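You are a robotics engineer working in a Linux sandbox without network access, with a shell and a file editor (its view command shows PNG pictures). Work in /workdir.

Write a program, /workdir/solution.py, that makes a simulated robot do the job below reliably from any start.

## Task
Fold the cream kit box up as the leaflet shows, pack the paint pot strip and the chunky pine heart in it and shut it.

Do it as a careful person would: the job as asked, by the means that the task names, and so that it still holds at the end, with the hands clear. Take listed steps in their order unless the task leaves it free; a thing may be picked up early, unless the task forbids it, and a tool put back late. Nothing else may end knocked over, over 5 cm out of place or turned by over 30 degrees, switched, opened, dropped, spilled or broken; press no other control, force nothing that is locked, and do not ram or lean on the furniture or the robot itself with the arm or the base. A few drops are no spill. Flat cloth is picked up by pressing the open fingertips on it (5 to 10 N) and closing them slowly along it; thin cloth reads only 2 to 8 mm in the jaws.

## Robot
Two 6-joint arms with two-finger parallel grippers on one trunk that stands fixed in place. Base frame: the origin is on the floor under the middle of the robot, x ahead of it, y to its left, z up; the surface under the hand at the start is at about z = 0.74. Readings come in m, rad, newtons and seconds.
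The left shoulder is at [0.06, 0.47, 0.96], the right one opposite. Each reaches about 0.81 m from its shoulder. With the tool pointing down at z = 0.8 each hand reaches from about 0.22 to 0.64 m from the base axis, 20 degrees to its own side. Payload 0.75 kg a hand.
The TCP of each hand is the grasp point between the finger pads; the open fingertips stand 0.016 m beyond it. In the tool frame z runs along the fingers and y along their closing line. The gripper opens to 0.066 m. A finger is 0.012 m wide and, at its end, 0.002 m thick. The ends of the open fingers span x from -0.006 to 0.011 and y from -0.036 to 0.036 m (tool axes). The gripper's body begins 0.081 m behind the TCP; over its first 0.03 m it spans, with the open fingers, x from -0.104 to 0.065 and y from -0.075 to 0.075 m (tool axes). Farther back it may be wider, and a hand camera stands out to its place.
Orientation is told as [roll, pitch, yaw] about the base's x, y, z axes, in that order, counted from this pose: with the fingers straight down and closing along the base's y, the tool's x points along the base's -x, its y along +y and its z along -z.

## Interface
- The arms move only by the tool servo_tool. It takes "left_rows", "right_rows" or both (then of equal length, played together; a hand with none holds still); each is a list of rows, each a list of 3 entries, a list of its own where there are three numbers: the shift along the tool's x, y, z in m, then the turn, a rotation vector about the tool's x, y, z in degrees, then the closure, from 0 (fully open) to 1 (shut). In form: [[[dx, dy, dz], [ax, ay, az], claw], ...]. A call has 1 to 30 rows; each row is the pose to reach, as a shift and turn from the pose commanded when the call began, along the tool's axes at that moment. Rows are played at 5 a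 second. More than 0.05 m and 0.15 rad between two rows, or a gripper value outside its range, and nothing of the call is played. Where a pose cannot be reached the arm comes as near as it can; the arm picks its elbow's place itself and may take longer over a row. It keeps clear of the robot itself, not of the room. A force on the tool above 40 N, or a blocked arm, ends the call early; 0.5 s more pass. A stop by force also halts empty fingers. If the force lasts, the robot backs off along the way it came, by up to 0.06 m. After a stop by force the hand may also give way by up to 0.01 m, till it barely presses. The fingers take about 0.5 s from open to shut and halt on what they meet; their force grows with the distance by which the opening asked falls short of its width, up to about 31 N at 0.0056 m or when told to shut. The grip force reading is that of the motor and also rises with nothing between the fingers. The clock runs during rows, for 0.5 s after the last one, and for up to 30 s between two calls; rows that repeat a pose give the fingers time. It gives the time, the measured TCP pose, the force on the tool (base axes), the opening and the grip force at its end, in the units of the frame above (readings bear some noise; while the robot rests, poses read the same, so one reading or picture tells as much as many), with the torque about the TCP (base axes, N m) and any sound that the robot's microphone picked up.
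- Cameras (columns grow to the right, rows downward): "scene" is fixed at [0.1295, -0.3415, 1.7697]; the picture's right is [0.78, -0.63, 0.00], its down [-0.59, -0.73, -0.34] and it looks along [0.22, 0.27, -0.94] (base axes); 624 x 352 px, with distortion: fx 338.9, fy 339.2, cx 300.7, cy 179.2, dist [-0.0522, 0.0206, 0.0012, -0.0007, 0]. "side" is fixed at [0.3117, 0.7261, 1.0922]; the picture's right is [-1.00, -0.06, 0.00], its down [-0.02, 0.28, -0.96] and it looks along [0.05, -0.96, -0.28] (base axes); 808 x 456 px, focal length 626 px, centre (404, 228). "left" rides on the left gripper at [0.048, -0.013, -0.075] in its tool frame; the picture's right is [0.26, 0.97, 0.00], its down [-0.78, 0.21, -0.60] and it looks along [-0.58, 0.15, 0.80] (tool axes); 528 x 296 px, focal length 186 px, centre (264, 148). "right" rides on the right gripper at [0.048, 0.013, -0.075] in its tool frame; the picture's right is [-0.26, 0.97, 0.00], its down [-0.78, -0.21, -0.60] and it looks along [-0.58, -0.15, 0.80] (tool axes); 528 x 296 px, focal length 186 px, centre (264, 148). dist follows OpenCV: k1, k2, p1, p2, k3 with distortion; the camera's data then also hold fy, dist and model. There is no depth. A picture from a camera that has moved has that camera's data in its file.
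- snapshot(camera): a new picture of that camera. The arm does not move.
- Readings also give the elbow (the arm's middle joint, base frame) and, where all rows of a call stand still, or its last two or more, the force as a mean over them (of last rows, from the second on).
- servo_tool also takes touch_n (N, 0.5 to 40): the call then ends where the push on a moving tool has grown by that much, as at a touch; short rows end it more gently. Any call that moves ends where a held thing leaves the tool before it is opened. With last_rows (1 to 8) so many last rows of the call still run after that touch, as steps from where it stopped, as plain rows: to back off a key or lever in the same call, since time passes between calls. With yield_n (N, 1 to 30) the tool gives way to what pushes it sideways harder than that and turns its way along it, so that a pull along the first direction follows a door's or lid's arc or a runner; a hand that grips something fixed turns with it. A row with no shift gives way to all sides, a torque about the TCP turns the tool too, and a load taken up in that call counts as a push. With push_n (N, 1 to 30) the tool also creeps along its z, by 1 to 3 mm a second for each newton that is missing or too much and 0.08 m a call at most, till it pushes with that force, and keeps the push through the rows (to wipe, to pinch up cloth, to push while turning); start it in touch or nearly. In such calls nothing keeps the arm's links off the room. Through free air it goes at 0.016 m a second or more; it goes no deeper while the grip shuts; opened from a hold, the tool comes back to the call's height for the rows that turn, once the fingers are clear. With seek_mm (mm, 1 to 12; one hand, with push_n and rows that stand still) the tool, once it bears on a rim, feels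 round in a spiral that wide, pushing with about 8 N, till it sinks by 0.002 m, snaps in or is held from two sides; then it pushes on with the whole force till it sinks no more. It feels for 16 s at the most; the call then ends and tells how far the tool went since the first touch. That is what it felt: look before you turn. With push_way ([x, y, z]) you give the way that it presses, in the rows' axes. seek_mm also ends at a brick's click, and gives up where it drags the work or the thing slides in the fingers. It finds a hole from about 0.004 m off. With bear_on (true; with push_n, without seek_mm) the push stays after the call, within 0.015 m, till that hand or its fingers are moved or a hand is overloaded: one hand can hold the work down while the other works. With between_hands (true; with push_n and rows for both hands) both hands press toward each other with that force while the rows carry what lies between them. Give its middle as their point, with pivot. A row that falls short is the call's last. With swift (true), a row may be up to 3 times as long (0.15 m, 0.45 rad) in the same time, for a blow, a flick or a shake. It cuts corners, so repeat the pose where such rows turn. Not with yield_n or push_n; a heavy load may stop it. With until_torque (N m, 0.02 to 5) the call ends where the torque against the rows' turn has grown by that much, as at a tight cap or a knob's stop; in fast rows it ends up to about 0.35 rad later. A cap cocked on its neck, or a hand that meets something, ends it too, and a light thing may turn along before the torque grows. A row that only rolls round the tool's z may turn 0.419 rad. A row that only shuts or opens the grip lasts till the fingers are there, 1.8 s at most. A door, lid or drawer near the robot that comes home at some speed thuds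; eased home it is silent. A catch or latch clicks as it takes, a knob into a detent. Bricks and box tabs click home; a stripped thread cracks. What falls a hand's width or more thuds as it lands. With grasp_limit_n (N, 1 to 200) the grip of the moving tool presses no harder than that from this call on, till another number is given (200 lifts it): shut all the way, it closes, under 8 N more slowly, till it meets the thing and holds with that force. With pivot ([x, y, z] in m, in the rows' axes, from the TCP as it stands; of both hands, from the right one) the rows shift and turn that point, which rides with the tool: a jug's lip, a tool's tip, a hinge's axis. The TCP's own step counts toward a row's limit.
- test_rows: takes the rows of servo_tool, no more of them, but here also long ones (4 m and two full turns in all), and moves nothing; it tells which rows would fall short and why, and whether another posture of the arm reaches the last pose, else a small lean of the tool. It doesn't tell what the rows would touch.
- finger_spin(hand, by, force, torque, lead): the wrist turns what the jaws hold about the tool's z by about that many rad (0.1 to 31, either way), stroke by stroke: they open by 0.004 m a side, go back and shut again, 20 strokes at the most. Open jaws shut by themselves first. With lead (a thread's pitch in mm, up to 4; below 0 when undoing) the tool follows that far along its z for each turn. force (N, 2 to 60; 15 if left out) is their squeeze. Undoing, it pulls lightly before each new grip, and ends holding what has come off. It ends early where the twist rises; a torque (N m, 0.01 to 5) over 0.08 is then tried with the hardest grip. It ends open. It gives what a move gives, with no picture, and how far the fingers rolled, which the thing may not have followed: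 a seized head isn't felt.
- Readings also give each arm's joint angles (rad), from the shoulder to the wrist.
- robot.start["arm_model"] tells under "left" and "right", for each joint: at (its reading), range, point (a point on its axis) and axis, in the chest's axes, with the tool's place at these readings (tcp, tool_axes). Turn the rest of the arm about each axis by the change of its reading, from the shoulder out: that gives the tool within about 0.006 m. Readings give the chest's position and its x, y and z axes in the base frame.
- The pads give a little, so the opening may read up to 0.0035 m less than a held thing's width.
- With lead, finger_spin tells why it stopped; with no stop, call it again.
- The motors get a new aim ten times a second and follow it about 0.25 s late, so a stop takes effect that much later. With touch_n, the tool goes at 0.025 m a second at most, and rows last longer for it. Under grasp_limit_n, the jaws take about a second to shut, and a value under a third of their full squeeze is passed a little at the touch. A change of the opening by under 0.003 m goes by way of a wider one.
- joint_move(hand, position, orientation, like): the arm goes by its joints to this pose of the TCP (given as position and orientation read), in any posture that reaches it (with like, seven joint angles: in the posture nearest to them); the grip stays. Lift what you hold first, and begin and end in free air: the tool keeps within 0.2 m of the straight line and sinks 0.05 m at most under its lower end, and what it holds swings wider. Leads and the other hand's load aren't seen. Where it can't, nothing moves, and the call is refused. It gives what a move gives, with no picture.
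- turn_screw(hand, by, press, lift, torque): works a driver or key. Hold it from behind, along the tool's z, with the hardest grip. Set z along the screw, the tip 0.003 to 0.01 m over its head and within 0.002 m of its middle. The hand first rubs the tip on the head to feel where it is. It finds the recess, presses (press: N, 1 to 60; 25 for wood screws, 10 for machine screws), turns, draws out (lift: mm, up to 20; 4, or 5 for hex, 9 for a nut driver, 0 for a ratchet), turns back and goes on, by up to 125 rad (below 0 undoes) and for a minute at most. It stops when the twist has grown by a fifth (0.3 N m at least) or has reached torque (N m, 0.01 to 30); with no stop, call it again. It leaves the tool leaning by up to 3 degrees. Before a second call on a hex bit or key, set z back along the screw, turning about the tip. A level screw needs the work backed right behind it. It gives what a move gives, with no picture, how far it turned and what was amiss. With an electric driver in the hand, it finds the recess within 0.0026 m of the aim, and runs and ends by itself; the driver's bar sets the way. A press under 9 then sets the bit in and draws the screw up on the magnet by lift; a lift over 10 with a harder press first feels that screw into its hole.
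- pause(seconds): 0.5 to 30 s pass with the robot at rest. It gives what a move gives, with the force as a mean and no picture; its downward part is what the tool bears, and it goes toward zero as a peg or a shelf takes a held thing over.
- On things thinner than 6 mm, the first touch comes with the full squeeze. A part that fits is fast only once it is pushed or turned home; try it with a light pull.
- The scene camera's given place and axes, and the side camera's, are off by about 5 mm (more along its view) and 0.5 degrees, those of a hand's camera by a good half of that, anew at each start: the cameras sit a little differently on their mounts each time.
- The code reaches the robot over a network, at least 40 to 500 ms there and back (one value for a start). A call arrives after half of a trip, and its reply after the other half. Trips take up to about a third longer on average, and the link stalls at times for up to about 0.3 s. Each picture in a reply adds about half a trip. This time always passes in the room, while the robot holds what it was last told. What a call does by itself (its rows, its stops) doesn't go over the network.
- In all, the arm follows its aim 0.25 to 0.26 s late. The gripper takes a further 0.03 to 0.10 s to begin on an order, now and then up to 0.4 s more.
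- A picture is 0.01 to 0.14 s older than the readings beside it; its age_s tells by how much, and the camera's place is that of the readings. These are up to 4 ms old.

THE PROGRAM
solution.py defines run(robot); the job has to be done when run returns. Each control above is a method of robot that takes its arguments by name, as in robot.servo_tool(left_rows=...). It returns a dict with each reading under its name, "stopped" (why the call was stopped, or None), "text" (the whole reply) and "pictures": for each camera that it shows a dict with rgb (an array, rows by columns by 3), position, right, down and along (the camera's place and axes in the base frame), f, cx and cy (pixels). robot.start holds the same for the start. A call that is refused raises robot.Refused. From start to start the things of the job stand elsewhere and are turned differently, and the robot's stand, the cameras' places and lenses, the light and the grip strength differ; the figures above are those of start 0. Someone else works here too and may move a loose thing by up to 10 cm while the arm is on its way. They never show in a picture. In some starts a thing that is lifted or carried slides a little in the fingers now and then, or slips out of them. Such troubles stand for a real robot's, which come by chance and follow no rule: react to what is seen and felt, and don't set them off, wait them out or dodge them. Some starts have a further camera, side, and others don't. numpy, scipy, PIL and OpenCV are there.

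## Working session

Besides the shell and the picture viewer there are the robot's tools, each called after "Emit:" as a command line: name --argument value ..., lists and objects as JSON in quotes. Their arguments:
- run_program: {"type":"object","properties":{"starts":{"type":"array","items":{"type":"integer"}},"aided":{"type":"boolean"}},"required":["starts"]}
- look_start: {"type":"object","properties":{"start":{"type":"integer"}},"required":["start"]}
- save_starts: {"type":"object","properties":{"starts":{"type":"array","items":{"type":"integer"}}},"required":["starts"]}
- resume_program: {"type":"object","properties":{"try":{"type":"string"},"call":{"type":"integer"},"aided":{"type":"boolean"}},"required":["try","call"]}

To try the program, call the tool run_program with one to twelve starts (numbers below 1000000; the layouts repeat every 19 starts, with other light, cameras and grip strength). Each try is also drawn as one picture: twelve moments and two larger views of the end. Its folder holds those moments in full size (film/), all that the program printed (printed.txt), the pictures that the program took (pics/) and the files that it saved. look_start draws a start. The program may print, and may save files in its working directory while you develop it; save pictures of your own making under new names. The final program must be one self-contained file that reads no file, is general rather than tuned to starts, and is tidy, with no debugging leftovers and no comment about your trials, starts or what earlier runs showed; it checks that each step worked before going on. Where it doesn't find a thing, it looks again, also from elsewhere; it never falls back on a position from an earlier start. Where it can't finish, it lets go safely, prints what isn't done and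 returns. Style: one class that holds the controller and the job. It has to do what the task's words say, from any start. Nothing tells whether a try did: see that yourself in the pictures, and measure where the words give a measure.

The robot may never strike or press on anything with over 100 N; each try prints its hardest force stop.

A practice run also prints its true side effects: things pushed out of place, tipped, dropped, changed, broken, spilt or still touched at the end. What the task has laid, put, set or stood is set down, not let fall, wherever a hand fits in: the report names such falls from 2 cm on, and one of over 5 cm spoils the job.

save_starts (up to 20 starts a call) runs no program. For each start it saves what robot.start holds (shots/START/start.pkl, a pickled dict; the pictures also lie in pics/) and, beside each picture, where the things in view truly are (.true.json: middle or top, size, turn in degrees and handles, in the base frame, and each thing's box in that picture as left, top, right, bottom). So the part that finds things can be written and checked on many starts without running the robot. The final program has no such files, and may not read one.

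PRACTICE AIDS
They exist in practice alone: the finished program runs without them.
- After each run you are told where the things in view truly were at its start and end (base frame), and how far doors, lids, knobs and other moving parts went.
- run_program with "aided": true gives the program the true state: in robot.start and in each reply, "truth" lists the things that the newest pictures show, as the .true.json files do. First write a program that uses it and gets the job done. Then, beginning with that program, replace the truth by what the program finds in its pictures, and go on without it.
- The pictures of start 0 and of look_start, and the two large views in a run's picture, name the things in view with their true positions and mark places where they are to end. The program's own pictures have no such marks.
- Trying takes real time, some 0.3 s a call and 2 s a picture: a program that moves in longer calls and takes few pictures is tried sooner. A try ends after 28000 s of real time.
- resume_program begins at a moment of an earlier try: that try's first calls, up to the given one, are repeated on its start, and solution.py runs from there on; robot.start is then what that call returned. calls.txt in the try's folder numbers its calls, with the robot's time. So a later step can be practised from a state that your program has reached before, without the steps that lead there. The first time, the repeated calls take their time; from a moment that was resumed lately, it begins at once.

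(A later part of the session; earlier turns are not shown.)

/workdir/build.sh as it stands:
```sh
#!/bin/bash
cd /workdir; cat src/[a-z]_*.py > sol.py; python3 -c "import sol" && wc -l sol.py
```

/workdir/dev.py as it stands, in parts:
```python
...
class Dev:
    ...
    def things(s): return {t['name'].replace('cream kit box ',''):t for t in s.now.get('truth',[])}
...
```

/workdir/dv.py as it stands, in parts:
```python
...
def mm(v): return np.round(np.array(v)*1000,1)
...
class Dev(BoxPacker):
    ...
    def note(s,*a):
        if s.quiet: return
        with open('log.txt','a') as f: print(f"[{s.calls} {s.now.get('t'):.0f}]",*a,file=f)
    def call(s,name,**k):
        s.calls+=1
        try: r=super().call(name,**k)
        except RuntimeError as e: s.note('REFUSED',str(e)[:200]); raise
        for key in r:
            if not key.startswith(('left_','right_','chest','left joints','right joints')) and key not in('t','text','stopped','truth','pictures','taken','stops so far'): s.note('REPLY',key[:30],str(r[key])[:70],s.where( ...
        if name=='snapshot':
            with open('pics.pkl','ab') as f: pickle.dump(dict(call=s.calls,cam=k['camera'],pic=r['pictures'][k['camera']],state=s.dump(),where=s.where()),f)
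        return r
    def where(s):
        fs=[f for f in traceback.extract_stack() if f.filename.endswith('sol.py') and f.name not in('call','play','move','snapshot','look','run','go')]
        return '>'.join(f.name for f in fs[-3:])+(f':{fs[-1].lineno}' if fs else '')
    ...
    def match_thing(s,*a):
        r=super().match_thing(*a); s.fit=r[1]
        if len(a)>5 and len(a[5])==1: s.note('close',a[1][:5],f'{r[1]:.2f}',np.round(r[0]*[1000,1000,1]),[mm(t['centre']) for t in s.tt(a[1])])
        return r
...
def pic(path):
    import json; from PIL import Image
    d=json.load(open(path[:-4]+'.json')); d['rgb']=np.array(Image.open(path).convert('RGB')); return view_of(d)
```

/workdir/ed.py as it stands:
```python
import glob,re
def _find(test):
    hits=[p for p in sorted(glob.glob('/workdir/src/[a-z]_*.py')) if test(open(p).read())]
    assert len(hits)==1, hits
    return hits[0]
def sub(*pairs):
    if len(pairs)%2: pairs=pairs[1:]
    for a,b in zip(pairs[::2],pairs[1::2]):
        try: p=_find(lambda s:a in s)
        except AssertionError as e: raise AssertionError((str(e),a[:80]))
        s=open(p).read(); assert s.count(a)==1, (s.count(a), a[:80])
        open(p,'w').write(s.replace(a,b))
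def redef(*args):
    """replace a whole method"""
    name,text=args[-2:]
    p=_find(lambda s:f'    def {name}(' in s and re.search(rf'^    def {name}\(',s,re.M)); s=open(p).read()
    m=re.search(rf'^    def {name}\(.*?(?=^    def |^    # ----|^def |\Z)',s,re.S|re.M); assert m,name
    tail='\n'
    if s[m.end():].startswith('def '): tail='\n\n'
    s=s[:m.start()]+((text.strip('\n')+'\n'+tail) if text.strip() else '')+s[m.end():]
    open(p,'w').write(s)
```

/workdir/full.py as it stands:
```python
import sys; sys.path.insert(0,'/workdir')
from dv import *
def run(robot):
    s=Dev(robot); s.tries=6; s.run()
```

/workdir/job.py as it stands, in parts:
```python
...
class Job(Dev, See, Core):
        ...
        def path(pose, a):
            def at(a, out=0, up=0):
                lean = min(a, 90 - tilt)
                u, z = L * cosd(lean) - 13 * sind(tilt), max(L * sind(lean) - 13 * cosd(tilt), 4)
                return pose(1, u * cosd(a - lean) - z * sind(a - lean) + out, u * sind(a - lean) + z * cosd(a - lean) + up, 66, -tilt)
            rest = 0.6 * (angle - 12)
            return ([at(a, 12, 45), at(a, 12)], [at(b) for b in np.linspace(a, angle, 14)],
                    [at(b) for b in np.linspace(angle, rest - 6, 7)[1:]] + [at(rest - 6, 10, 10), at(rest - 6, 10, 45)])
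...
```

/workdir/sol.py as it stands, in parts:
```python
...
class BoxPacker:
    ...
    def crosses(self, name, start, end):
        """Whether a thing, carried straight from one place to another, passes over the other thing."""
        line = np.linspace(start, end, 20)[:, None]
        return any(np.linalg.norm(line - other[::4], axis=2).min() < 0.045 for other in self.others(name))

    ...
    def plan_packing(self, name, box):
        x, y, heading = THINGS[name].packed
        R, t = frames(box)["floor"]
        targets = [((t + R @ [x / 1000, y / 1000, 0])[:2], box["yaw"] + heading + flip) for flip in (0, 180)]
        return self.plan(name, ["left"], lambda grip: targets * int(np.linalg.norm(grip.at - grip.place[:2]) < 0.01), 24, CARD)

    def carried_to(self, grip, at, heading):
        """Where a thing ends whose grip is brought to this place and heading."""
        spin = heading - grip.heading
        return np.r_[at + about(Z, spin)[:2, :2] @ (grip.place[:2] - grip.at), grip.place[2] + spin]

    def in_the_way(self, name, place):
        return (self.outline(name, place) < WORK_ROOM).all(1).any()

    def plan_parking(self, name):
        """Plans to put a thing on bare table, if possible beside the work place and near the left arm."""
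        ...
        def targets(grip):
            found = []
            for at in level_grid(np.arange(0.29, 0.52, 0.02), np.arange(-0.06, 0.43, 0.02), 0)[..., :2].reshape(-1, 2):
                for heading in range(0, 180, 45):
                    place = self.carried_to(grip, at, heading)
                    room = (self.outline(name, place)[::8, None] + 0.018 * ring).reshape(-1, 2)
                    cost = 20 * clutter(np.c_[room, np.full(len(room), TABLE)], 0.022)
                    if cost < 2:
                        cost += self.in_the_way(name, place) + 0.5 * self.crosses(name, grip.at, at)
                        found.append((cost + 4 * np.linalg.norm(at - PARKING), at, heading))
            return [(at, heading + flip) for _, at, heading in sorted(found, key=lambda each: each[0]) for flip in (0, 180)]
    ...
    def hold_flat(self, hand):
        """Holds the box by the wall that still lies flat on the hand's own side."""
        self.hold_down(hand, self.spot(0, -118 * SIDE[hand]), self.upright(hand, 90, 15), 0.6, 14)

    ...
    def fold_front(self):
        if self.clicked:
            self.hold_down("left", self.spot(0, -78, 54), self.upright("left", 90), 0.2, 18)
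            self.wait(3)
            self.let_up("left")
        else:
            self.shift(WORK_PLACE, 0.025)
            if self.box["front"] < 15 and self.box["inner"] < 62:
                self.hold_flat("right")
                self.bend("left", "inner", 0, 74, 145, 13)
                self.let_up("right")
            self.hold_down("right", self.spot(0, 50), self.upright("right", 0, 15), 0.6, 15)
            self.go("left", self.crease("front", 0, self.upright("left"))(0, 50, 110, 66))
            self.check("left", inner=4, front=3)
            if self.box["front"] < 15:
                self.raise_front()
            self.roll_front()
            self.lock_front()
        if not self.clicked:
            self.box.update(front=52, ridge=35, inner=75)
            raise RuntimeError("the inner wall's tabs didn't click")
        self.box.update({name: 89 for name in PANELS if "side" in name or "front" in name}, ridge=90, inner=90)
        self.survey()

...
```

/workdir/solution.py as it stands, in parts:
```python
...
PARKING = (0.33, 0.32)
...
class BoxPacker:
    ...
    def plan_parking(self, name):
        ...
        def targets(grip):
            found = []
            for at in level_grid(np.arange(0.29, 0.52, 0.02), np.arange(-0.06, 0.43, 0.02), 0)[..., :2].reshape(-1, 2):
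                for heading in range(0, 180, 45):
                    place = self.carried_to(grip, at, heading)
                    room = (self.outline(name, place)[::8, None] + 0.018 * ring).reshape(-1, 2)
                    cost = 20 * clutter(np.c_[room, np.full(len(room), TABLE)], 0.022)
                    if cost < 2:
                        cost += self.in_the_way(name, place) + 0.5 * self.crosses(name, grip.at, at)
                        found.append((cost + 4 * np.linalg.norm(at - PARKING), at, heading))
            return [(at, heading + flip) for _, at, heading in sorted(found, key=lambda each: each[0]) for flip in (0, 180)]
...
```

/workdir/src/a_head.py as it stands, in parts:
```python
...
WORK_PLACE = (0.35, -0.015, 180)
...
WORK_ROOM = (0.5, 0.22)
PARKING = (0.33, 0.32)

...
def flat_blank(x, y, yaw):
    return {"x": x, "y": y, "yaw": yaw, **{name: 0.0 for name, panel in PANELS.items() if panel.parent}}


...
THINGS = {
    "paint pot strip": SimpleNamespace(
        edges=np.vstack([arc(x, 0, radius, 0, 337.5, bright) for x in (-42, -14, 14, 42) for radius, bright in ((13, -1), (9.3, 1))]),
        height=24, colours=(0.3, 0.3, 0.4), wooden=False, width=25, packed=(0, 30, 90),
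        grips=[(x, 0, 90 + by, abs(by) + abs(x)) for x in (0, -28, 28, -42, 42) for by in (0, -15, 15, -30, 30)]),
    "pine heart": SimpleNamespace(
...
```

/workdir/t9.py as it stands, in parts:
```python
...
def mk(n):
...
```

View /workdir/v/a.png

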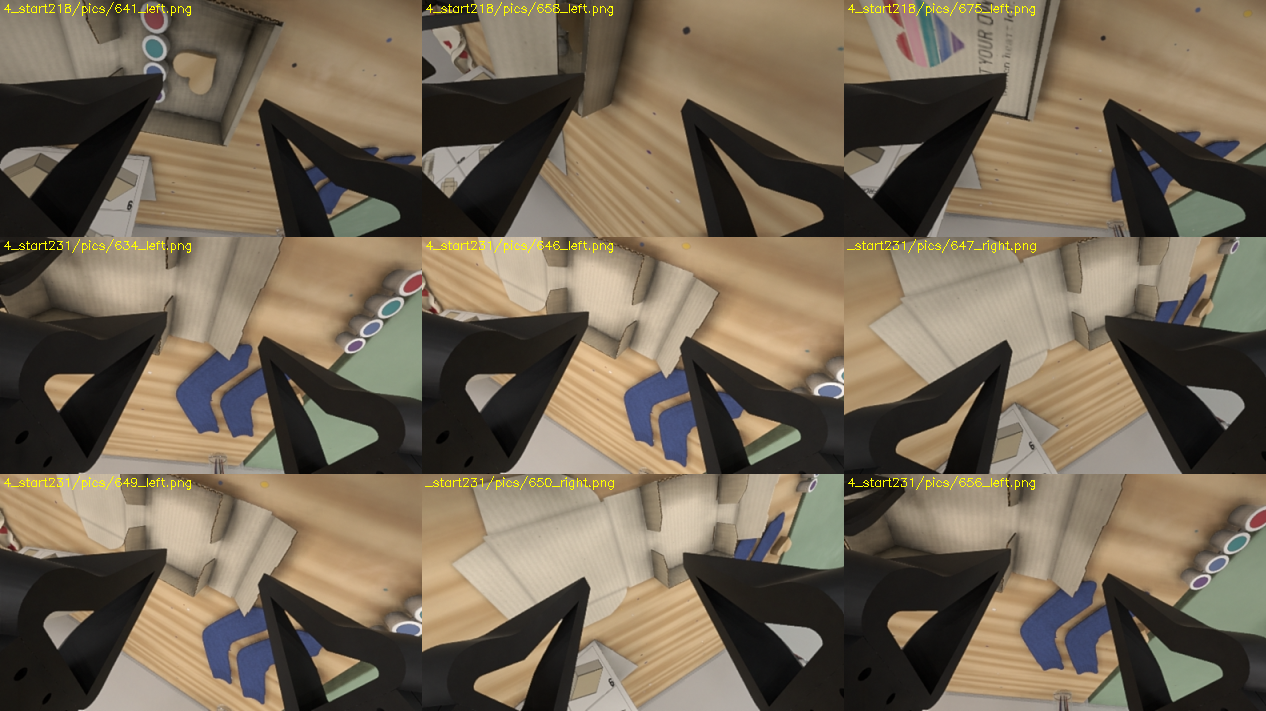

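```bash
cd /workdir && cat > /tmp/e2.py <<'E'
from ed import *
sub('PARKING = (0.33, 0.32)','PARKING = (0.29, 0.32)',
'''np.arange(0.29, 0.52, 0.02), np.arange(-0.06, 0.43, 0.02), 0)[..., :2].reshape(-1, 2):
''','''np.arange(0.29, 0.58, 0.02), np.arange(-0.06, 0.43, 0.02), 0)[..., :2].reshape(-1, 2):
                far = np.linalg.norm(at - self.arm["left"].points[0, :2]) > 0.62
''',
'''                        cost += self.in_the_way(name, place) + 0.5 * self.crosses(name, grip.at, at)
''','''                        cost += 2 * (far or self.in_the_way(name, place)) + 0.5 * self.crosses(name, grip.at, at)
''',
'''            if self.box["front"] < 15 and self.box["inner"] < 62:
                self.hold_flat("right")
''','''            if self.box["front"] < 15:
                self.box.update(front=0, ridge=0, inner=self.box["front"] + self.box["ridge"] + self.box["inner"])
                self.hold_flat("right")
''')
E
python3 /tmp/e2.py && ./build.sh && python3 - <<'E'
s=open('/workdir/dv.py').read()
s=s.replace("""        if name=='snapshot':
""","""        for t in r.get('truth',[]):
            if 'leaflet' in t['name']:
                c=np.r_[mm(t['centre'][:2]),t['yaw']]
                if abs(c-getattr(s,'leaf',c)).max()>0.5: s.note('LEAFLET',s.leaf,c,s.where())
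                s.leaf=c
        if name=='snapshot':
""",1)
open('/workdir/dv.py','w').write(s)
E
cat > t11.py <<'E'
from dv import *
import json, types, time
from t9 import mk
# park both things offline, from the scene picture of a run
def test(folder,n,first):
    s=mk(n)
    sc=sorted(glob.glob(folder+'/pics/*_scene.png'),key=lambda p:int(os.path.basename(p).split('_')[0]))[first]
    s.scene=s.close_view=pic(sc)
    s.look_at=lambda *a:s.scene; s.aside=lambda *a:None; s.snapshot=lambda c:s.scene
    for name in THINGS: s.things[name]=s.match_thing(s.scene,name,(0.5,0.12),0.3)[0]
    out=[]
    for name in sorted(THINGS,key=lambda k:-s.things[k][1]):
        was=s.things[name].copy()
        for k in range(3):
            if not s.in_the_way(name,s.things[name]) and s.plan_packing(name,flat_blank(*WORK_PLACE)): break
            plan=s.plan_parking(name)
            if not plan: out.append('NOPLAN'); break
            hand,grip,poses=plan; end,ax=poses[-1]
            s.things[name]=s.carried_to(grip,end[:2],np.degrees(np.arctan2(ax[1,1],ax[0,1])))
        out.append(f"{name[:5]} {np.round(was*[1000,1000,1])} -> {np.round(s.things[name]*[1000,1000,1])} k={k} {'WAY' if s.in_the_way(name,s.things[name]) else ''}")
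    print(folder[-3:],n,*out,flush=True)
for f in sys.argv[1:]:
    test(f,int(f.split('start')[1])%19,2)
E
timeout 560 python3 t11.py runs/104_start241 runs/104_start231 runs/103_start202 runs/103_start205 runs/104_start218 runs/104_start215
```

```text
1598 sol.py
241 13 paint [328. 142. 232.] -> [ 290.  321. -270.] k=1  pine  [488.  16. 304.] -> [372. 328.  91.] k=1 
231 3 paint [308. 102.  32.] -> [ 290.  300. -225.] k=1  pine  [568. -66. 272.] -> [523. 317.  -1.] k=2 
202 12 pine  [412. 256. 320.] -> [412. 256. 320.] k=0  paint [458.  76.  40.] -> [309. 321. -45.] k=1 
205 15 paint [312. 142.   0.] -> [ 290.  320. -225.] k=1  pine  [326.  62. 320.] -> [517. 397.   1.] k=1 
218 9 paint [402. 266. 288.] -> [ 310.  360. -240.] k=1  pine  [378. 248.  24.] -> [378. 248.  24.] k=0 
215 6 pine  [462. 248. 192.] -> [462. 248. 192.] k=0  NOPLAN paint [750. -92. 192.] -> [750. -92. 192.] k=0 
```

```bash
cd /workdir && cat > /tmp/e3.py <<'E'
from ed import *
sub('''found.append((cost + 4 * np.linalg.norm(at - PARKING), at, heading))''','''found.append((cost + 4 * np.linalg.norm(at - PARKING) + 2 * np.ptp(room[:, 0]), at, heading))''')
E
python3 /tmp/e3.py && ./build.sh && timeout 500 python3 t11.py runs/104_start241 runs/104_start231 runs/103_start205 runs/103_start203 runs/104_start212 && cp full.py solution.py
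```

```text
1598 sol.py
241 13 paint [328. 142. 232.] -> [ 290.  321. -270.] k=1  pine  [488.  16. 304.] -> [372. 328.  91.] k=1 
231 3 paint [308. 102.  32.] -> [ 290.  280. -270.] k=1  pine  [568. -66. 272.] -> [533. 313.  89.] k=2 
205 15 paint [312. 142.   0.] -> [ 290.  300. -270.] k=1  pine  [326.  62. 320.] -> [517. 397.   1.] k=1 
203 13 paint [346. 138. 232.] -> [310. 293. -90.] k=1  pine  [506.  12. 304.] -> [378. 359.   1.] k=1 
212 3 paint [328.  58. 336.] -> [ 370.  280. -270.] k=1  pine  [584. -72. 280.] -> [ 522.  302. -179.] k=2 
```

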